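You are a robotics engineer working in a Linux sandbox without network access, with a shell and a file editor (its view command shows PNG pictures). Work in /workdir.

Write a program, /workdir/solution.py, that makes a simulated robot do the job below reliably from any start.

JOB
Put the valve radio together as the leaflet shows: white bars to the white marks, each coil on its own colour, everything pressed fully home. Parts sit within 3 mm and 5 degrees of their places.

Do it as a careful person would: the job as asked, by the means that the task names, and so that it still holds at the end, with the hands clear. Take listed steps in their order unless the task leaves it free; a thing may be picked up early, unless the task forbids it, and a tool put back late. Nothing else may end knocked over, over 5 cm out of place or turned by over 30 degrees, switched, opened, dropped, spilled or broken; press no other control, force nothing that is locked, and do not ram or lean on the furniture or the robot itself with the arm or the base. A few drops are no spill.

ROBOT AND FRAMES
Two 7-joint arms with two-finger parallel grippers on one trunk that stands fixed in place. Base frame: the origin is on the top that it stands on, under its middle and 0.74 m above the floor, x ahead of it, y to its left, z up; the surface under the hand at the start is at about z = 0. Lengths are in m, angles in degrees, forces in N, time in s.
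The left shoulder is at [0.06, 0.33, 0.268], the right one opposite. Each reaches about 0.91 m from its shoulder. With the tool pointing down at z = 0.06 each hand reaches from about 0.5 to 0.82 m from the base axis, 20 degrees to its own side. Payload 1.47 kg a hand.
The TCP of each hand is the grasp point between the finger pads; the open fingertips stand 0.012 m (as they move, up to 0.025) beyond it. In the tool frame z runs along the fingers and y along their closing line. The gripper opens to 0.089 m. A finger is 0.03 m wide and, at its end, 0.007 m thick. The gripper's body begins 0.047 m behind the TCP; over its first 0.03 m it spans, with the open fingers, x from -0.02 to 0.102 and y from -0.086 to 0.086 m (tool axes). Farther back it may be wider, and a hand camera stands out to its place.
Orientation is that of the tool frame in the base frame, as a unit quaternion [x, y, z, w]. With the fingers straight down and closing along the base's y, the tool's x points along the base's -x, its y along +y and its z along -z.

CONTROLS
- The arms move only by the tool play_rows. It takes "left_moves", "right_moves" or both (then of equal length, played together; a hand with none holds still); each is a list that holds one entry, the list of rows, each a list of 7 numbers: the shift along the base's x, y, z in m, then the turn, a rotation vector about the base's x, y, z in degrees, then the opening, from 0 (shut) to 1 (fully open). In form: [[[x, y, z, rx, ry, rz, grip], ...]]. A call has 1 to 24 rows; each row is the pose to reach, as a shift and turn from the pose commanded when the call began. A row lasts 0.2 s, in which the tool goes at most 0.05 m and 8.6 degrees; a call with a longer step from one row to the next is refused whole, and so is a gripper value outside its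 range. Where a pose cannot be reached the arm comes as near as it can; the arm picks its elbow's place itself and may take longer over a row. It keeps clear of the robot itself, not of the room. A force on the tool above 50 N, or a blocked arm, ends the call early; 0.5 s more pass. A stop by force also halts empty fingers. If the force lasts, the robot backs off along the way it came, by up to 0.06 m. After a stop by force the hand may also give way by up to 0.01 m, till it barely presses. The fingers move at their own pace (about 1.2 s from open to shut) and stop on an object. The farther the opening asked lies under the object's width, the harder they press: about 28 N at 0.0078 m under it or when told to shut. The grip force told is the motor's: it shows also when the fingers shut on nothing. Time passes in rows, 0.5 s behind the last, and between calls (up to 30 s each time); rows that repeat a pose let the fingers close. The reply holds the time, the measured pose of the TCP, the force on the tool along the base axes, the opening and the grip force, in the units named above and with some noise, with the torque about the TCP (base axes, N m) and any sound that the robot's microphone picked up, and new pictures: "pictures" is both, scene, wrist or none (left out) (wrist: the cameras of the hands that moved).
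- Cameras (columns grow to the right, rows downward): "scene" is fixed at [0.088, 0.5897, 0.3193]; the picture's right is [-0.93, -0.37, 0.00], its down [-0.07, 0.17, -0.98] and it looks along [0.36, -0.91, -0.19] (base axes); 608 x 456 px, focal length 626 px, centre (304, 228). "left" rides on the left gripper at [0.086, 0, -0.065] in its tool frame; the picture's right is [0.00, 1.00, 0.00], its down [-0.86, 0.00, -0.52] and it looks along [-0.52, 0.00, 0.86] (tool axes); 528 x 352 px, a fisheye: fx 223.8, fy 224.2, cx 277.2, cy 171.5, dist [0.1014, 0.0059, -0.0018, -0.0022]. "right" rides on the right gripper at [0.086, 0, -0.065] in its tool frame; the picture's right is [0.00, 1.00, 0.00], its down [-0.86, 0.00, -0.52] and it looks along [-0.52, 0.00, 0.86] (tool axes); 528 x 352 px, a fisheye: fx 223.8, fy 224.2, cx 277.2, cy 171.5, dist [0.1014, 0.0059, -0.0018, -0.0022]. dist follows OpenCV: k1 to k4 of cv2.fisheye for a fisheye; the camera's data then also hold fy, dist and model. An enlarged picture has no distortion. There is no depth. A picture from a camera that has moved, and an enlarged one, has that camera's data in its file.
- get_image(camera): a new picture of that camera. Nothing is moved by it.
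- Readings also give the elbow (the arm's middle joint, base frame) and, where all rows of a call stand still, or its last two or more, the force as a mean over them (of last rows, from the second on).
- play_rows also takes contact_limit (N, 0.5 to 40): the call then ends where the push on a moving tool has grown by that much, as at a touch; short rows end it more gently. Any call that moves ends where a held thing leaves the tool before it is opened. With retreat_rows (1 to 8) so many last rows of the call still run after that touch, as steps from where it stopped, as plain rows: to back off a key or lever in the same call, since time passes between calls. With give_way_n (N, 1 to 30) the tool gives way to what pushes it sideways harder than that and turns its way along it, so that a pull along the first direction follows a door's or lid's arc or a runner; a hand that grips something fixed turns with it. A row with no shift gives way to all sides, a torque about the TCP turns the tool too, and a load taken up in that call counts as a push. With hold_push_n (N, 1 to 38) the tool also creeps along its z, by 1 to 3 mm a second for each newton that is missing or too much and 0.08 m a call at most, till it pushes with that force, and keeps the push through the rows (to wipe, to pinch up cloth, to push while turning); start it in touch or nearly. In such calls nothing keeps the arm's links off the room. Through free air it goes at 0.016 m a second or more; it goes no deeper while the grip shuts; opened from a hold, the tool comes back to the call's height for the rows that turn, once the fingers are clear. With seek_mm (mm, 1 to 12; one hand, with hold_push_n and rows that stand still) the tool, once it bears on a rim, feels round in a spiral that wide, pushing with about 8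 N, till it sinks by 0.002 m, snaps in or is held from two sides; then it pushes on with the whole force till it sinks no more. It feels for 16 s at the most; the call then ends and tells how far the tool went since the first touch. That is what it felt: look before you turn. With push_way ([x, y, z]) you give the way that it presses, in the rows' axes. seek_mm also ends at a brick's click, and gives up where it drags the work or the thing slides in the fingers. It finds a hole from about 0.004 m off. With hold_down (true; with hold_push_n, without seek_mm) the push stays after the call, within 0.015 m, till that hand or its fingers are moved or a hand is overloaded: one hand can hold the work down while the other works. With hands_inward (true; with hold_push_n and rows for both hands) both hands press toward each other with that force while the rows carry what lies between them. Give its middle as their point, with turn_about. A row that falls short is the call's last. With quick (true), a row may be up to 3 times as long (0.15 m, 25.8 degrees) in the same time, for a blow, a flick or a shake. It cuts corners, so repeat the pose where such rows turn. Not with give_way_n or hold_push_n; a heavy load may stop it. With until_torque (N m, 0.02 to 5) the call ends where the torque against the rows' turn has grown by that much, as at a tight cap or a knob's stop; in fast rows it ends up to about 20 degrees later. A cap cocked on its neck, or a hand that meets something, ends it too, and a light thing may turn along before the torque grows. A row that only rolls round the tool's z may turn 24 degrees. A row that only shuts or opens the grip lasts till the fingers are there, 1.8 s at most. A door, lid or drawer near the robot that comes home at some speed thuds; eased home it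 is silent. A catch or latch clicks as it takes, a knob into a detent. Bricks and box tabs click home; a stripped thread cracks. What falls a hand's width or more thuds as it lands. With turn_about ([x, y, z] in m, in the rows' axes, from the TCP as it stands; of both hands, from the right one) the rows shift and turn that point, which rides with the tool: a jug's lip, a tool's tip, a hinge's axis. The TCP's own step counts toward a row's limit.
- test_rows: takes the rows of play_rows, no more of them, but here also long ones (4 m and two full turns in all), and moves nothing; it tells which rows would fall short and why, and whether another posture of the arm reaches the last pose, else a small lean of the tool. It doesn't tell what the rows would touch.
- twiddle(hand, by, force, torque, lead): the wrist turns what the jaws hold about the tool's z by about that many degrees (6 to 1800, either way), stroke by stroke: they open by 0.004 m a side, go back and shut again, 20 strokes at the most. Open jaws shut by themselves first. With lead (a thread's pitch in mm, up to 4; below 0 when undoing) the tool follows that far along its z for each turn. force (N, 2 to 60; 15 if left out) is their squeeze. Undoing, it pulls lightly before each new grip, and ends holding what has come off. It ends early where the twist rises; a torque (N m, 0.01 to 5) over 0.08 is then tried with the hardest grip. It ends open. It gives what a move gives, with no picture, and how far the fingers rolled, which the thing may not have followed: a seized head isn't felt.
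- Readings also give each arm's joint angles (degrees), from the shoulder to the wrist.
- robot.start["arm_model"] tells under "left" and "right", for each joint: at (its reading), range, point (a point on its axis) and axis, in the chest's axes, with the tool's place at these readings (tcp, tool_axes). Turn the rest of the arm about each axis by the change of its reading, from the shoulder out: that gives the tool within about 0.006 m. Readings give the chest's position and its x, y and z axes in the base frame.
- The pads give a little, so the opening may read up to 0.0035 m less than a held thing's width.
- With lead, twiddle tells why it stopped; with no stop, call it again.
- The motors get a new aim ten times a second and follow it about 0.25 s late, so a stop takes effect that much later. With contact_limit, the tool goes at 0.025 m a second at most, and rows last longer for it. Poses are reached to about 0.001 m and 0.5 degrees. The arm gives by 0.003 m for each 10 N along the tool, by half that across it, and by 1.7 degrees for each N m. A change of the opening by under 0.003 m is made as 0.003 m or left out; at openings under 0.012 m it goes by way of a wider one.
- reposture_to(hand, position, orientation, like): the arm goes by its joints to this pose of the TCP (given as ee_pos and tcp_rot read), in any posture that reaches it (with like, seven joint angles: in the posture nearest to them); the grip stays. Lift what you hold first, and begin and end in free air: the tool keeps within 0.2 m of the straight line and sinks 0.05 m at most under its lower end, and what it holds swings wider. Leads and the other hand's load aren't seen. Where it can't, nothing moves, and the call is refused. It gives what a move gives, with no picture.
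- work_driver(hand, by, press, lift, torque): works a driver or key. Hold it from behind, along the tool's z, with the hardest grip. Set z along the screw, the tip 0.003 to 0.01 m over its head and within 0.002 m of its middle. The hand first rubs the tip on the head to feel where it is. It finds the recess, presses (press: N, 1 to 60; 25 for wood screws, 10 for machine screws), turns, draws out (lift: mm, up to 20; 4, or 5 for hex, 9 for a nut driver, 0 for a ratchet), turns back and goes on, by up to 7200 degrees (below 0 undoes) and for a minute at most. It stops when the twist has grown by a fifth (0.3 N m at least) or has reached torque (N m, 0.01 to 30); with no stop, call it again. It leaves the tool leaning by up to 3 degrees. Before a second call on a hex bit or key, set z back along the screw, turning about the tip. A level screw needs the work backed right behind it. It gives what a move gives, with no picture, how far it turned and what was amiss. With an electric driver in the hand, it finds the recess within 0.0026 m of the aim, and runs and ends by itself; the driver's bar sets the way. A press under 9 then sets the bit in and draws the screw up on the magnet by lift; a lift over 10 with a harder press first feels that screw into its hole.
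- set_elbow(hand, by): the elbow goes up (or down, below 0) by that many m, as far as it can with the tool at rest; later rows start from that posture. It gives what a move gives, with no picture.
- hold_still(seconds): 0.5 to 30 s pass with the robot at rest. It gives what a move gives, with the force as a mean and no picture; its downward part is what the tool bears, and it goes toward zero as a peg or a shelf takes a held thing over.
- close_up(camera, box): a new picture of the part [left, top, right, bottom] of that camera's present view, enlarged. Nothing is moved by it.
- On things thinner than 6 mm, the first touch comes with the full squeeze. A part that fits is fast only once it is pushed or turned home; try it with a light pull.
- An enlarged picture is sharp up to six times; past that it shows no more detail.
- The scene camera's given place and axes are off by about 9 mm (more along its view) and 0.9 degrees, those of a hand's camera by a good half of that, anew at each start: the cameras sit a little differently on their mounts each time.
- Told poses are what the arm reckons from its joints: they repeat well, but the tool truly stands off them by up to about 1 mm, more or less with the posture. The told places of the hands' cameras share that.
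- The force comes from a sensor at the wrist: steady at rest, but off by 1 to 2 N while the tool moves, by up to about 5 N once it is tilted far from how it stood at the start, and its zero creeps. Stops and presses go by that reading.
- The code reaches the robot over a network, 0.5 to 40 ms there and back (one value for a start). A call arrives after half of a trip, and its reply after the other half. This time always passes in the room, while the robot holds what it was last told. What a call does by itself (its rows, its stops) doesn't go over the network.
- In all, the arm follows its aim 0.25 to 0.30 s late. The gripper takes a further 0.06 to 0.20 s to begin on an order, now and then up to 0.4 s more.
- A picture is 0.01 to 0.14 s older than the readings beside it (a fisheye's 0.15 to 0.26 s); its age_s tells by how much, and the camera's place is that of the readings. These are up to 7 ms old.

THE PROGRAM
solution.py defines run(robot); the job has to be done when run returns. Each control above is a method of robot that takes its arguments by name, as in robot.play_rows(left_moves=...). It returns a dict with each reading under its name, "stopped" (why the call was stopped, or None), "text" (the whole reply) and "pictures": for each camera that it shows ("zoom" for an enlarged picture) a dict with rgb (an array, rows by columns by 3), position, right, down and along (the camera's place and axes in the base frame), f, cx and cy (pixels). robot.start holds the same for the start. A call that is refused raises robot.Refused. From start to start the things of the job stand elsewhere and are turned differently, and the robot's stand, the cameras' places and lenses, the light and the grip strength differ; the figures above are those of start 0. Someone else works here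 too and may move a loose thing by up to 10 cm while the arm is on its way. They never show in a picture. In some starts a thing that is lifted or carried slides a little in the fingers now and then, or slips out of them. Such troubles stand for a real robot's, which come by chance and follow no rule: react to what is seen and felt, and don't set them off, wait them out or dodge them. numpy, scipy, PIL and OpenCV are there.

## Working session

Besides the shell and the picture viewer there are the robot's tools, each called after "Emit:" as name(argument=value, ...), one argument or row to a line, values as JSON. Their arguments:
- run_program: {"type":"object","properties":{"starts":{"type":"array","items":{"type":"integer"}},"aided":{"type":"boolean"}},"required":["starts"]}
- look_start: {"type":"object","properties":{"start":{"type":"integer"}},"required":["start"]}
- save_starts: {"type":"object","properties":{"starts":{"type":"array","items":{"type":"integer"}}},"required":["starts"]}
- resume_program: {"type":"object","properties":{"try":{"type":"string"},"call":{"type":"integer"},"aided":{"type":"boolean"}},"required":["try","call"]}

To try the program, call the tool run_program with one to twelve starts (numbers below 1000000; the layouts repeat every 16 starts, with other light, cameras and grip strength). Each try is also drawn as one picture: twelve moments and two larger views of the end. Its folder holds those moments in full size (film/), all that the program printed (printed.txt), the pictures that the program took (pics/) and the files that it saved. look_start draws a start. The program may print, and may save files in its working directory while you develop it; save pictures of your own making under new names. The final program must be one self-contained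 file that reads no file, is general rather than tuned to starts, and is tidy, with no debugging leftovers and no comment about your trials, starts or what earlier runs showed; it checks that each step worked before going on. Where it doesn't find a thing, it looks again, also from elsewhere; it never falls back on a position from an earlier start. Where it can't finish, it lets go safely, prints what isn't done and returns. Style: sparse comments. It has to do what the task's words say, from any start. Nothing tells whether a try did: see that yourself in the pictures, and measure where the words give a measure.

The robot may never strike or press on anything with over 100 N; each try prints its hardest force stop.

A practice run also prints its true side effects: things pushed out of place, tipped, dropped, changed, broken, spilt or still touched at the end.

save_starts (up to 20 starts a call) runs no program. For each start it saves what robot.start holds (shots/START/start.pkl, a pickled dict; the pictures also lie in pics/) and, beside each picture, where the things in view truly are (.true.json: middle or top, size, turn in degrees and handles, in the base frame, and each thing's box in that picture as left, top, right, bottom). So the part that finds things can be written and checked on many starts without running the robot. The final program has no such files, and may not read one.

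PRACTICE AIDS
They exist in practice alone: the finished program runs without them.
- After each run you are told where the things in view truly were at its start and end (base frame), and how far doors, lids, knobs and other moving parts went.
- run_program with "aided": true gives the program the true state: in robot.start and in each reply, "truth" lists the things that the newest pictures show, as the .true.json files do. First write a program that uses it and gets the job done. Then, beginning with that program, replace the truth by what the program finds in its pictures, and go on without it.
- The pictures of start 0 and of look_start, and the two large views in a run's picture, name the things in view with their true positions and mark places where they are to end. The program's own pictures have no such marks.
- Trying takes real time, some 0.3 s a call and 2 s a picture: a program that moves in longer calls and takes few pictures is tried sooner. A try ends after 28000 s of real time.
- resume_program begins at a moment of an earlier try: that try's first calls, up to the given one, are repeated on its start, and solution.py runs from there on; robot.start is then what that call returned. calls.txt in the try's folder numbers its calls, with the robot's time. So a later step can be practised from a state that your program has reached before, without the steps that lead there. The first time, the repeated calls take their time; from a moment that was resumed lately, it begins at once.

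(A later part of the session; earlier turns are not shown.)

```bash
cd /workdir && cat mk.sh && wc -l src/*.py && cat src/a_geom.py src/b_robot.py
```

```text
cd /workdir; cat src/[a-w]_*.py src/z_dbg.py > solution.py; python -c "import solution"
   93 src/a_geom.py
  242 src/b_robot.py
   48 src/c_view.py
  136 src/d_shape.py
  147 src/e_fit.py
   93 src/f_find.py
  394 src/g_job.py
   31 src/x_collect.py
   45 src/z_dbg.py
 1229 total
"""Puts the valve radio together with the right arm. Lengths are in mm, angles in degrees."""
from dataclasses import dataclass
from functools import cache
from itertools import product

import cv2
import numpy as np
from numpy.linalg import inv, norm
from scipy.ndimage import grey_dilation
from scipy.optimize import least_squares
from scipy.spatial.transform import Rotation

X, Y, Z = np.eye(3)
RANDOM = np.random.default_rng(1)


class Trouble(Exception):
    """A step did not work."""


# ---------------------------------------------------------------- geometry

def about(axis, angle):
    return Rotation.from_rotvec(np.multiply.outer(angle, axis), degrees=True).as_matrix()


def pose(place=(0, 0, 0), turn=(0, 0, 0)):
    frame = np.eye(4)
    frame[:3, :3] = Rotation.from_rotvec(turn, degrees=True).as_matrix()
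    frame[:3, 3] = place
    return frame


def put(frame, points):
    return np.asarray(points, float) @ frame[:3, :3].T + frame[:3, 3]


def moved(frame, shift=(0, 0, 0), turn=(0, 0, 0)):
    """The frame shifted and turned about its own origin, in base axes."""
    return pose(frame[:3, 3] + shift, turn) @ pose(-frame[:3, 3]) @ frame


def between(a, b):
    turn = Rotation.from_matrix(b[:3, :3] @ a[:3, :3].T).as_rotvec(degrees=True)
    return b[:3, 3] - a[:3, 3], turn


def heading(vector):
    return np.degrees(np.arctan2(vector[1], vector[0]))


def lean(frame):
    return np.degrees(np.arccos(np.clip(frame[2, 2], -1, 1)))


def unit(vectors):
    return vectors / np.maximum(norm(vectors, axis=-1, keepdims=True), 1e-9)


def corners(low, high):
    return np.array(list(product(*zip(low, high))), float)


def pointing(place, yaw, tilt=0):
    """Fingers down; at yaw 0 the camera is on the -x side, and a positive tilt raises it."""
    return pose(place, yaw * Z) @ pose(turn=(180 + tilt) * Y)


class Solid:
    """A box whose outline is grown by a radius; with no width it is a cylinder."""

    def __init__(self, frame, low, high, radius=0):
        self.frame = frame @ pose(np.add(low, high) / 2)
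        self.half = np.subtract(high, low) / 2
        self.radius = radius

    def distance(self, points):
        d = abs((points - self.frame[:3, 3]) @ self.frame[:3, :3]) - self.half
        side = self.join(d[..., 0], d[..., 1]) - self.radius
        return self.join(side, d[..., 2])

    @staticmethod
    def join(a, b):
        return np.where((a > 0) & (b > 0), np.sqrt(a * a + b * b), np.maximum(a, b))


def distance(solids, points):
    nearest = np.full(points.shape[:-1], 1e3)
    for solid in solids:
        nearest = np.minimum(nearest, solid.distance(points))
    return nearest


# ---------------------------------------------------------------- the robot's shape

OPEN = 89
SHOULDER = np.array([60, -330, 268.])
UPPER, FORE, WRIST = np.array([[52.5, 0, 293], [-77.5, 0, 342.5], [-76, 0, 246.8]])
LIMITS = np.array([[-175, -116, -175, -3, -175, -95, -175], [175, 118, 175, 181, 175, 178, 175]])
CAPSULES = [  # link, two ends, radius
    (0, (0, 0, 0), (0, 75, 0), 52), (1, (0, 90, 0), (0, 80, 100), 40),
    (1, (0, 70, 110), (0, 0, 150), 45), (2, (0, 0, 153), (0, 0, 223), 45),
    (2, (52, 0, 293), (52, -70, 293), 48), (3, (0, -85, 0), (-77, -75, 120), 34),
    (3, (-77, -60, 125), (-77, 0, 125), 43), (4, (0, 0, -210), (0, 0, -140), 42),
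    (4, (0, -30, -110), (0, -70, -60), 25), (4, (0, -70, -60), (0, -60, 0), 30),
    (4, (0, -50, 0), (0, 0, 0), 40), (5, (0, 0, 0), (-76, 0, 0), 42),
    (6, (0, 0, -250), (0, 0, -130), 40)]
TRUNK = [Solid(pose(SHOULDER), (0, 0, -268), (0, 0, -215), 78),
         Solid(pose(SHOULDER), (0, 0, -268), (0, 0, 50), 65)]
LENS = pose((86, 0, -65), -31.2 * Y) @ pose(turn=90 * Z)


def fingertip(gap):
    return np.sqrt(55 ** 2 - (gap / 2 - 9) ** 2) - 30


def hand_points(gap, pitch=7):
    """Points on the skin of the gripper and its camera, in the tool frame."""
    tip, y = fingertip(gap), gap / 2
    swing = 40.15 - np.degrees(np.arcsin((y - 9) / 55))
    _, ky, kz = (0, 35, -91) + about(X, swing) @ (0, 51, 25)
    outlines = [  # x from, x to, y, z
        [(-16, 16, y, tip - 40), (-16, 16, y, tip), (-16, 16, y + 6, tip),
         (-16, 16, y + 6, tip - 40)],
        [(-9, 9, y + 12, tip - 8), (-9, 9, y + 12, tip - 40), (-14, 14, y + 19, tip - 46),
         (-14, 14, y + 32, tip - 60), (-8, 8, ky, kz), (-8, 8, ky, kz - 14), (-8, 8, 50, -100)],
        [(-20, 30, 0, -47), (-20, 30, 40, -47), (-20, 30, 53, -60), (-20, 30, 53, -105),
         (-37, 37, 37, -130)],
        [(-56, -32, 0, -80), (-56, -32, 16, -80), (-56, -32, 16, -122)],
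        [(72, 100, 0, -61), (72, 100, 14, -61), (72, 111, 14, -75), (60, 111, 14, -100),
         (36, 70, 10, -122)]]
    points = []
    for outline in np.array(sum((list(zip(o, o[1:])) for o in outlines), [])):
        for x0, x1, y, z in np.linspace(*outline, int(np.ptp(outline, axis=0).max() / pitch) + 2):
            points += [(x, y, z) for x in np.linspace(x0, x1, int((x1 - x0) / pitch) + 2)]
    return np.unique(np.r_[points, np.multiply(points, (1, -1, 1))].round(1), axis=0)


def fingers(tool, gap):
    tip, y = fingertip(gap), gap / 2
    return [Solid(tool @ pose(turn=side * Z), low, high) for side in (0, 180) for low, high in (
        ((-17, y + 0.3, tip - 42), (17, y + 8, tip + 1)), ((-10, y, tip - 46), (10, y + 13, tip - 6)),
        ((-14, y + 2, -60), (14, y + 32, tip - 42)))]


def links(postures):
    """Axes and origin of each link, for many postures at once."""
    postures = np.atleast_2d(postures) + (0, 0, 0, 0, 0, 0, 180)
    axes, origin, frames = np.eye(3), np.tile(SHOULDER, (len(postures), 1)), []
    steps = 0 * X, 0 * X, UPPER, FORE, 0 * X, WRIST, 0 * X
    for angle, axis, step in zip(postures.T, (Z, Y, Z, Y, Z, Y, Z), steps):
        axes = axes @ about(axis, angle)
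        frames.append((axes, origin))
        origin = origin + axes @ step
    return frames


def carried(link, points):
    return points @ link[0].transpose(0, 2, 1) + link[1][:, None]


def postures_for(tool):
    """Elbow-up joint angles that reach the tool pose, sampled over the last joint."""
    q7 = np.tile(np.arange(-168, 169, 2.), 2)
    branch = np.repeat([1, -1], len(q7) // 2)
    hand = tool[:3, :3] @ about(Z, -180 - q7)
    span = np.einsum('nji,nj->ni', hand, tool[:3, 3] - hand @ WRIST - SHOULDER)
    a, b = norm(UPPER), norm(FORE)
    bend = ((span ** 2).sum(1) - a * a - b * b) / (2 * a * b)
    q4 = np.degrees(np.arccos(bend.clip(-1, 1))) + heading(UPPER[::-2]) - heading(FORE[::-2])
    fore = about(Y, -q4) @ UPPER + FORE
    rise = fore[:, 2] / np.hypot(span[:, 0], span[:, 2])
    q6 = branch * np.degrees(np.arccos(rise.clip(-1, 1))) - heading(span.T[::-2])
    q5 = heading(fore.T) - heading(np.einsum('nij,nj->in', about(Y, q6), span))
    upper = hand @ about(Y, -q6) @ about(Z, -q5) @ about(Y, -q4)
    side = np.where(upper[:, 2, 0] < 0, 1, -1)
    q = np.c_[heading(side * upper[:, :, 2].T),
              side * np.degrees(np.arccos(upper[:, 2, 2].clip(-1, 1))),
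              heading(side * (upper[:, 2] * (-1, 1, 1)).T), q4,
              (q5 + 180) % 360 - 180, (q6 + 180) % 360 - 180, q7]
    good = (abs(bend) < 1) & (abs(rise) < 1) & (abs(q[:, 4]) < 70)
    return q[good & ((q > LIMITS[0] + 2) & (q < LIMITS[1] - 2)).all(1)]


def arm_room(postures, solids):
    """How far the arm's links stay from the solids, for each posture."""
    frames = links(postures)
    return np.min([distance(solids, carried(frames[i], np.linspace(a, b, 4))).min(1) - radius
                   for i, a, b, radius in CAPSULES], axis=0)


def hand_room(postures, solids, points):
    """How far points that ride with the tool stay from the solids and the upper arm."""
    frames = links(postures)
    points = carried(frames[6], points)
    room = distance(solids + TRUNK, points).min(1)
    for i, a, b, radius in CAPSULES[:4]:
        centres = carried(frames[i], np.linspace(a, b, 3))
        room = np.minimum(room, norm(points[:, None] - centres[:, :, None], axis=-1).min((1, 2)) - radius)
    return room


def best_posture(tool, solids, near=None, loyalty=0.02):
    """The most comfortable posture for a tool pose, and its cost."""
    q = postures_for(tool)
    room = arm_room(q, solids) if len(q) else np.zeros(0)
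    q, room = q[room > 6], room[room > 6]
    if not len(q):
        return None, np.inf
    slack = np.minimum(q - LIMITS[0], LIMITS[1] - q)
    cost = (abs(q[:, 4]) / 3 + (np.maximum(0, 35 - room) / 8) ** 2
            + (np.maximum(0, (15, 15, 15, 7, 15, 15, 22) - slack) ** 2).sum(1) / 12)
    if near is not None:
        cost += loyalty * abs(q - near)[:, 4:].sum(1)
    return q[cost.argmin()], cost.min()


# ---------------------------------------------------------------- moving

class Arm:
    def __init__(self, robot):
        self.robot = robot
        self.sounds = ''
        self.read(robot.start)
        self.aim, self.gap = self.tool, OPEN

    def read(self, reply):
        turn = Rotation.from_quat(reply['right_tcp_rot']).as_rotvec(degrees=True)
        self.tool = pose(np.multiply(reply['right_ee_pos'], 1000), turn)
        self.joints = np.array(reply['right_joint angles'])
        self.force = np.array(reply['right_contact_force'])
        self.torque = np.array(reply['right_ft_torque']) * 1000
        self.width = reply['right_width'] * 1000
        self.still = False
        self.sounds += str(reply.get('heard') or '')
        if reply['stopped']:
            self.aim = self.tool
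        return not reply['stopped']

    @staticmethod
    def rows(start, goal, gap, step=35):
        shift, turn = between(start, goal)
        count = int(max(norm(shift) / step, norm(turn) / 8)) + 1
        return [[[*(k * shift / 1000).tolist(), *(k * turn).tolist(), float(gap / OPEN)]
                 for k in np.minimum(np.arange(1, count + 2) / count, 1)]]

    def line(self, goal, step=35, **options):
        """Goes straight to the goal; false if something stopped it."""
        rows = self.rows(self.aim, goal, self.gap, step)
        reply = self.robot.play_rows(right_moves=rows, **options)
        self.aim = goal
        return self.read(reply)

    def shift(self, by, step=35, **options):
        return self.line(moved(self.aim, by), step, **options)

    def reaches(self, goal):
        reply = self.robot.test_rows(right_moves=self.rows(self.aim, goal, self.gap))
        return 'fall short' not in reply['text']

    def grip(self, gap):
        if gap != self.gap:
            self.gap = min(gap, OPEN)
            self.line(self.aim)

    def rest(self):
        self.read(self.robot.hold_still(seconds=0.5))
        self.still = True

    def travel(self, goal, solids, posture=None, load=np.zeros((0, 3))):
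        """Goes through free air by the joints, round whatever is in the way."""
        if posture is None:
            posture = best_posture(goal, solids, self.joints)[0]
        if posture is None:
            raise Trouble('out of reach')
        points = np.r_[hand_points(max(self.gap, self.width), 16), load]
        for attempt in range(6):
            try:
                for tool, q in self.route(goal, posture, solids, points, direct=not attempt):
                    reply = self.robot.reposture_to(
                        hand='right', position=(tool[:3, 3] / 1000).tolist(), like=q.tolist(),
                        orientation=Rotation.from_matrix(tool[:3, :3]).as_quat().tolist())
                    self.aim = tool
                    dbg('  jump', tool[:3, 3].round(), q.round(), (reply['right_joint angles'] - q).round())
                    if not self.read(reply):
                        raise Trouble('the arm met something on its way')
                return
            except self.robot.Refused as refusal:
                dbg('  refused', refusal)
                continue
        raise Trouble('no way there')

    def route(self, goal, posture, solids, points, direct):
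        def room(q):
            return np.minimum(arm_room(q, solids), hand_room(q, solids, points))

        def free(a, b):
            way = np.linspace(a[1], b[1], int(abs(a[1] - b[1]).max() / 5) + 8)
            axes, places = links(way)[6]
            straight = np.linspace(places[0], places[-1], len(way))
            if (places[:, 2].min() < straight[:, 2].min() - 35
                    or norm(places - straight, axis=1).max() > 170
                    or axes[:, 2, 2].max() > max(-0.75, axes[[0, -1], 2, 2].max() + 0.1)):
                return False
            rooms = room(way)
            return rooms.min() > min(25, 0.8 * rooms[0] - 1, 0.8 * rooms[-1] - 1, rooms[0] - 1)

        def length(*stops):
            return sum(norm((a[1] - b[1]) * (1, 1, 1, 1, 1, 1, 0.3)) for a, b in zip(stops, stops[1:]))

        start, end = (self.tool, self.joints), (goal, posture)
        if direct and free(start, end):
            return [end]
        stops = []
        for _ in range(120):
            bearing, reach, height, roll = RANDOM.uniform((-80, 170, 210, -160), (60, 380, 380, 160))
            place = SHOULDER * (1, 1, 0) + about(Z, bearing) @ (reach, 0, height)
            tool = pointing(place, bearing + 180 + roll)
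            q = best_posture(tool, solids)[0]
            if q is not None and room(q)[0] > 30:
                stops.append((tool, q))
        stops.sort(key=lambda stop: length(start, stop, end))
        firsts = []
        for stop in stops:
            if free(start, stop):
                if free(stop, end):
                    return [stop, end]
                firsts.append(stop)
        pairs = product(firsts, [stop for stop in stops if free(stop, end)])
        for a, b in sorted(pairs, key=lambda pair: length(start, *pair, end))[:200]:
            if free(a, b):
                return [a, b, end]
        raise Trouble('no free way there')
```

```bash
cd /workdir && cat src/c_view.py src/d_shape.py src/e_fit.py
```

```text
# ---------------------------------------------------------------- pictures

class View:
    """A picture and its camera; mount corrects the told pose and gain the colours."""

    def __init__(self, picture, mount, gain=1, screens=()):
        self.picture, self.screens = picture, list(screens)
        self.rgb = (picture['rgb'] * gain).astype(np.float32)
        axes = Rotation.from_matrix(np.c_[picture['right'], picture['down'], picture['along']])
        self.told = pose(np.multiply(picture['position'], 1000), axes.as_rotvec(degrees=True))
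        self.frame = self.told @ mount
        soft = cv2.GaussianBlur(np.log(self.rgb + 30), (0, 0), 0.9)
        self.slopes = np.gradient(soft, axis=(1, 0))
        gx, gy = self.slopes
        ways = np.dstack([(gx * gx - gy * gy).sum(-1), 2 * (gx * gy).sum(-1)])
        self.grain = 0.002 + 2 * np.percentile(norm(np.dstack(self.slopes), axis=-1), 35)
        ways /= norm(ways, axis=-1, keepdims=True) + 2 * self.grain ** 2
        self.ways = cv2.GaussianBlur(ways, (0, 0), 1.5)  # edge directions, at twice their angle

    def project(self, points, frame=None):
        lens = self.picture
        x, y, z = np.moveaxis(put(inv(self.frame if frame is None else frame), points), -1, 0)
        scale = 1 / np.maximum(z, 1)
        if lens.get('model') == 'fisheye':
            radius = np.hypot(x, y) + 1e-9
            angle = np.arctan2(radius, z)
            scale = angle * np.polyval([*lens['dist'][::-1], 1], np.minimum(angle, 1.3) ** 2) / radius
        return np.stack([lens['cx'] - 0.5 + lens['f'] * x * scale,
                         lens['cy'] - 0.5 + lens.get('fy', lens['f']) * y * scale], -1)

    def shows(self, pixels):
        return ((pixels > 2) & (pixels < np.array(self.rgb.shape[1::-1]) - 3)).all(-1)

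    def sample(self, points):
        return lookup(self.rgb, self.project(points))


def lookup(image, pixels):
    return cv2.remap(image, pixels.astype(np.float32), None, cv2.INTER_CUBIC,
                     borderMode=cv2.BORDER_REPLICATE)


def grid(frame, half_x, half_y, pitch):
    """Points of the frame's xy plane; rows run along x, columns along y."""
    x, y = (np.arange(-round(half / pitch), round(half / pitch) + 1) * pitch for half in (half_x, half_y))
    return put(frame, np.stack(np.broadcast_arrays(x[:, None], y, 0), -1))


# ---------------------------------------------------------------- the kit

BLACK, BROWN, RED, GREEN = (44, 41, 40), (110, 64, 44), (165, 55, 52), (45, 108, 63)
COPPER, METAL, GOLD, CREAM = (160, 85, 42), (141, 143, 155), (150, 120, 58), (205, 200, 180)
MAROON, YELLOW, WOOD, BLUE = (83, 58, 49), (215, 188, 65), (135, 100, 64), (102, 115, 124)
PAPER = (200, 201, 202)


class Shape:
    """Edges (point, tangent, two normals, sharp) and paint (point, normal, colour) of a thing."""

    def __init__(self, *blocks):
        self.blocks = blocks
        self.edges, self.paint = np.zeros((0, 5, 3)), np.zeros((0, 3, 3))

    def solids(self, frame, grow=0):
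        return [Solid(frame, (-x, -y, low - grow), (x, y, high + grow), radius + grow)
                for x, y, low, high, radius in self.blocks]

    def add(self, name, *columns):
        rows = np.stack(np.broadcast_arrays(*columns), -2).reshape(-1, len(columns), 3)
        setattr(self, name, np.r_[getattr(self, name), rows])

    def turned(self, *profile, centre=(0, 0, 0)):
        """Adds a round body; each row is z, radius, whether it shows as a ring, colour above it."""
        out = about(Z, np.arange(0, 360, 5.)) @ X
        rings = [centre + z * Z + radius * out for z, radius, *_ in profile]
        normals = [unit(np.cross(np.cross(Z, out), b - a)) for a, b in zip(rings, rings[1:])]
        for (_, _, sharp, colour), a, b, below, above in zip(
                profile, rings, rings[1:], [-Z] + normals, normals):
            count = int(norm(b[0] - a[0]) / 1.5) + 1
            skin = a + (b - a) * ((np.arange(count) + 0.5) / count)[:, None, None]
            self.add('edges', a, np.cross(Z, out), below, above, sharp)
            self.add('edges', skin, unit(b - a), above @ about(Z, 2.5), above @ about(Z, -2.5), 0)
            if colour:
                self.add('paint', skin[count // 2 % 2::2, ::3], above[::3], colour)
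        return self

    def line(self, a, b, *normals):
        points = np.linspace(a, b, min(int(norm(np.subtract(b, a))), 80) + 2)[1:-1]
        self.add('edges', points, unit(np.subtract(b, a)), normals[0], normals[-1], 1)

    def box(self, low, high, colour):
        centre, half = np.add(low, high) / 2, np.subtract(high, low) / 2
        faces = [X, Y, Z, -X, -Y, -Z]
        for i, a in enumerate(faces):
            u, v = half * faces[i - 1], half * faces[i - 2]
            spots = np.array(list(product(np.linspace(-0.8, 0.8, 6), repeat=2)))
            self.add('paint', centre + half * a + spots @ [u, v], a, colour)
            for b in faces[:i]:
                if not a @ b:
                    middle, reach = centre + half * (a + b), half * np.cross(a, b)
                    self.line(middle - reach, middle + reach, a, b)
        return self


def valve(colour, height, radius):
    waist, neck = 0.5 * height + 7.5, 0.725 * radius
    shoulder = 0.69 * height + 7
    return Shape((0, 0, 0, 30, 15), (0, 0, 30, shoulder - 5, radius), (0, 0, 30, height, neck + 1)).turned(
        (0, 15, 1, colour), (22, 15, 1, None), (22, 13.2, 0, None), (waist, radius, 0, None),
        (waist + 8.5, 0.9 * radius, 0, None), (shoulder, neck, 0, None),
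        (height - 11.7, neck - 0.2, 1, None), (height - 4, 0.76 * neck, 0, None),
        (height - 1, 0.37 * neck, 0, None), (height, 0, 0, None))


def coil(colour):
    return Shape((0, 0, 0, 56, 15.3)).turned(
        (0, 15, 1, colour), (19, 15.2, 1, COPPER), (37, 15.2, 1, colour), (56, 15, 1, colour),
        (56, 0, 0, None))


def knob(colour, radius):
    return Shape((0, 0, 0, 19, radius)).turned(
        (0, radius, 1, colour), (16.8, radius, 0, colour), (19, radius - 2, 1, colour),
        (19.2, 0.55 * radius, 1, GOLD), (19.3, 0, 0, None))


def block(colour, x, y, height):
    return Shape((x, y, 0, height, 0)).box(
        (0.3 - x, 0.3 - y, 0.3), (x - 0.3, y - 0.3, height - 0.3), colour)


@dataclass(eq=False)
class Kind:
    name: str
    shape: Shape
    seats: list  # where its foot rests on the chassis when it is home
    slots: list  # where it stands in the rack
    hold: float  # height at which the pads bear
    depth: float  # how far beyond the TCP they do so
    stroke: float  # from first touch to home
    period: int  # turn after which it fits again; 0 if any turn fits


SMALL = Kind('small valve', valve(BLACK, 82, 16.5), [(55, 103, 45), (55, 37, 45), (55, -29, 45)],
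             [(31, -93), (31, -33), (31, 93)], 49, 11, 13, 360)
BIG = Kind('big valve', valve(BROWN, 108, 21), [(55, -99, 45)], [(31, 31)], 61, 12, 13, 360)
RED_COIL = Kind('red coil', coil(RED), [(0, 95, 50)], [(-31, 31)], 46, 12, 13, 360)
GREEN_COIL = Kind('green coil', coil(GREEN), [(0, 18, 50)], [(-31, -93)], 46, 12, 13, 360)
CAN = Kind('can', Shape((0, 0, 0, 73, 23)).turned(
    (0, 22.8, 0, None), (1.5, 22.8, 0, None), (1.5, 22, 0, METAL), (70, 22, 1, METAL),
    (73, 19, 1, METAL), (73, 0, 0, None)), [(0, 95, 42), (0, 18, 42)], [], 57, 8, 8, 0)
CRYSTAL = Kind('crystal', block(MAROON, 6, 10.5, 29), [(0, -50, 45)], [(-31, -33)], 21, 15, 10, 180)
PLUG = Kind('plug', block(YELLOW, 8, 10.5, 19), [(0, -105, 45)], [(-31, 93)], 13, 17, 10, 180)
BLACK_KNOB = Kind('black knob', knob(BLACK, 19), [(-57, -12, 45.5)], [], 11, 18, 10.5, 0)
CREAM_KNOB = Kind('cream knob', knob(CREAM, 12), [(-57, 92, 45.5), (-57, -98, 45.5)], [],
                  11, 18, 10.5, 0)
KINDS = [SMALL, BIG, RED_COIL, GREEN_COIL, CAN, CRYSTAL, PLUG, BLACK_KNOB, CREAM_KNOB]

RACK = block(WOOD, 56, 120, 20)
LEAFLET = Shape().box((0, -210, -0.2), (297, 210, 0), PAPER)
PINS = [(6, 4.5, 0), (6, -4.5, 0), (-5, 6.5, 0), (-5, -6.5, 0)]
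HOLES = np.array([np.add(seat, pin) for kind in KINDS[:4] for seat in kind.seats for pin in PINS]
                 + [(0, y, 45) for y in (-43.75, -56.25, -100, -110)]) + 0.2 * Z
DISCS = ([(*seat, 18.5, BLACK) for seat in SMALL.seats]
         + [(55, -99, 45, 18.5, BROWN), (0, 95, 50, 20, RED), (0, 18, 50, 20, GREEN),
            (-57, -12, 41, 26.4, CREAM)])


def chassis_shape():
    shape = block(BLUE, 85, 135, 40)
    for *top, radius, colour in DISCS:
        chamfer = 2 * (top[2] > 45)
        shape.turned((40 - top[2], radius, 1, None), (-chamfer - 0.1, radius, 0, None),
                     (0, radius - chamfer, 1, colour), (0, 12, 0, None), centre=top)
    for top in CRYSTAL.seats + PLUG.seats:
        shape.box(np.add(top, (-11, -13, -5)), np.add(top, (11, 13, 0)), CREAM)
    for foot in BLACK_KNOB.seats + CREAM_KNOB.seats:
        shape.turned((0, 3, 0, GOLD), (9, 3, 0, GOLD), (10.5, 2, 1, GOLD), (10.5, 0, 0, None), centre=foot)
    return shape


CHASSIS = chassis_shape()


# ---------------------------------------------------------------- fitting shapes to pictures

def in_sight(view, points, screens):
    rays = unit(view.frame[:3, 3] - points)
    reach = 2 + np.linspace(0, 1, 48) * (norm(view.frame[:3, 3] - points, axis=1)[:, None] - 50)
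    clear = distance([*screens, *view.screens], points[:, None] + reach[..., None] * rays[:, None]).min(1) > 0
    return clear & view.shows(view.project(points))


def outline(view, shape, frame, screens):
    """The shape's visible edge points in its own frame, their pixels and their normals there."""
    point, tangent, a, b, sharp = shape.edges.transpose(1, 0, 2)
    ray = put(inv(frame), view.frame[:3, 3]) - point
    a, b = (a * ray).sum(1) > 0, (b * ray).sum(1) > 0
    seen = np.flatnonzero((a != b) | (a & (sharp[:, 0] > 0)))
    seen = seen[in_sight(view, put(frame, point[seen]), screens + shape.solids(frame, -4))]
    pixels = view.project(put(frame, point[seen]))
    along = unit(view.project(put(frame, point[seen] + 0.1 * tangent[seen])) - pixels)
    return point[seen], pixels, along[:, ::-1] * (1, -1)


def edge_peaks(view, pixels, normals, offsets):
    """Strength and exact offset of the edges met on a walk along each normal."""
    if not len(pixels):
        return np.zeros((2, 0, len(offsets)))
    walk = pixels[:, None] + offsets[:, None] * normals[:, None]
    gx, gy = (lookup(slope, walk) for slope in view.slopes)
    nx, ny = normals.T[..., None, None]
    across, along = norm(gx * nx + gy * ny, axis=-1), norm(gx * ny - gy * nx, axis=-1)
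    before, after = np.roll(across, 1, 1), np.roll(across, -1, 1)
    peak = (across >= before) & (across > after) & (abs(offsets) < offsets[-1])
    strength = np.maximum(across - 1.5 * along, 0) ** 1.5
    fraction = 0.5 * (after - before) / np.maximum(2 * across - before - after, 1e-9)
    return peak * strength / (strength + view.grain ** 1.5), offsets + peak * fraction


def fit(views, shape, frame, spans, screens=(), pivot=None):
    """Moves the shape onto the edges in the views; gives its frame and the share of edges found.

    The spans say how far it may shift along and turn about the axes of the pivot frame."""
    pivot = frame if pivot is None else pivot
    basis = np.diag(spans)[np.flatnonzero(spans)]
    state, quality = np.zeros(len(basis)), 0

    def placed(values):
        return pivot @ pose(*np.split(values @ basis, 2)) @ inv(pivot) @ frame

    for stage in range(6):
        here, motions, found = placed(state), [], []
        outlines = [outline(view, shape, here, list(screens)) for view in views]
        for view, (points, pixels, normals) in zip(views, outlines):
            motions.append(np.transpose([
                ((view.project(put(placed(state + step), points)) - pixels) * normals).sum(1) / 0.01
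                for step in 0.01 * np.eye(len(basis))]))
        motion = np.concatenate(motions)
        if len(motion) < 20:
            return frame, 0
        reach = max(np.percentile(norm(motion, axis=1), 90) * 0.4 ** stage, 4)
        offsets = np.arange(-int(1.3 * reach) - 3, int(1.3 * reach) + 4)
        strength, offset = np.concatenate(
            [edge_peaks(view, *seen[1:], offsets) for view, seen in zip(views, outlines)], 1)
        if stage < 4:
            blur = max(reach * 0.04 * len(basis), 1.5)
            bump = -(np.arange(-int(blur), int(blur) + 1) / blur) ** 2
            table = grey_dilation(strength, structure=bump[None], mode='constant')
            spread = inv(np.eye(len(basis)) * 3 + 5 * motion.T @ motion / len(motion) / reach ** 2)
            steps = RANDOM.multivariate_normal(0 * state, spread * (3 if stage == 0 else 1), 4000)
            steps[0] = 0
            at = np.rint(steps @ motion.T - offsets[0]).astype(int).clip(0, len(offsets) - 1)
            score = table[np.arange(len(motion)), at].mean(1) - 0.02 * ((state + steps) ** 2).sum(1)
            step = steps[score.argmax()]
        else:
            step = 0 * state
            for blur in 1.5, 1, 1, 0.7, 0.7, 0.7:
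                weight = strength * np.exp(-0.5 * ((offset - (motion @ step)[:, None]) / blur) ** 2)
                pull = 1 + 0.1 * weight.sum()
                step = np.linalg.solve(motion.T * weight.sum(1) @ motion + pull * np.eye(len(basis)),
                                       motion.T @ (weight * offset).sum(1) - pull * state)
            quality = (strength * (abs(offset - (motion @ step)[:, None]) < 1.5)).max(1).mean()
        state = state + step
    return placed(state), quality


# ---------------------------------------------------------------- the chassis

def find_chassis(view):
    pitch = 3
    spots = grid(pose(), 85, 135, pitch)
    template = np.full(spots.shape, BLUE, np.float32)
    plates = [(*seat, 13, CREAM) for seat in CRYSTAL.seats + PLUG.seats]
    for x, y, _, radius, colour in DISCS + plates:
        template[norm(spots - (x, y, 0), axis=-1) < radius] = colour
    best = 0, None
    for yaw in range(-180, 180, 4):
        points = grid(pose((320, -200, 43), yaw * Z), 400, 400, pitch)
        match = cv2.matchTemplate(view.sample(points), template, cv2.TM_CCOEFF_NORMED)
        _, score, _, (column, row) = cv2.minMaxLoc(match)
        if score > best[0]:
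            centre = points[row + spots.shape[0] // 2, column + spots.shape[1] // 2]
            best = score, pose(centre * (1, 1, 0), yaw * Z)
    dbg('chassis match', best[0])
    return fit([view], CHASSIS, best[1], (6, 6, 0, 0, 0, 4))[0] if best[0] > 0.55 else None


def hole_centre(view, centre):
    """The point about which the picture is round, or None."""
    for _ in range(6):
        points = grid(pose(centre), 5.4, 5.4, 0.2)
        gx, gy = np.gradient(cv2.GaussianBlur(view.sample(points), (0, 0), 1), axis=(0, 1))
        offset = (points - centre)[..., None, :2]
        weight = np.sqrt(((4.5 - norm(offset, axis=-1)) / 0.6).clip(0, 1))
        rows = np.stack([gy * weight, -gx * weight], -1)
        misses, rows = (rows * offset).sum(-1).ravel(), rows.reshape(-1, 2)
        centre = centre + np.r_[np.linalg.lstsq(rows, misses, rcond=None)[0], 0]
    return centre if (misses ** 2).sum() < 0.35 * (rows ** 2).sum() - 1 else None


def find_holes(view, chassis, screens=()):
    holes = put(chassis, HOLES)
    centres = {i: hole_centre(view, holes[i]) for i in np.flatnonzero(in_sight(view, holes, screens))}
    good = [i for i, centre in centres.items() if centre is not None and norm(centre - holes[i]) < 3]
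    return HOLES[good], np.array([centres[i] for i in good]).reshape(-1, 3)


def calibrate(views, chassis):
    """Solves for the camera's mount and the chassis from the socket holes in several views."""
    seen = []
    for view in views:
        holes, centres = find_holes(view, fit([view], CHASSIS, chassis, (20, 20, 10, 0, 0, 3))[0])
        seen.append((holes, view.project(centres)))

    def misses(values):
        mount, shift, *sways = (pose(*pair) for pair in values.reshape(-1, 2, 3))
        return np.concatenate(
            [(view.project(put(chassis @ shift, holes), view.told @ sway @ mount) - pixels).ravel() / 0.1
             for view, sway, (holes, pixels) in zip(views, sways, seen)]
            + [values[8:11] / (1, 0.1, 0.1), (values[12:].reshape(-1, 2, 3) / [[0.2], [0.025]]).ravel()])

    result = least_squares(misses, np.zeros(12 + 6 * len(views)), x_scale='jac')
    result = least_squares(misses, result.x, loss='soft_l1', x_scale='jac', max_nfev=40)
    mount, shift, *sways = result.x.reshape(-1, 2, 3)
    dbg('calib', [len(s[0]) for s in seen], mount.ravel(), (chassis @ pose(*shift))[:3, 3], shift[1], np.median(abs(result.fun)), abs(np.array(sways)).max((0, 2)))
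    if sum(len(holes) > 7 for holes, _ in seen) < 4 or abs(np.array(sways)).max() > 2:
        raise Trouble('the views of the chassis do not agree')
    return pose(*mount), chassis @ pose(*shift)
```

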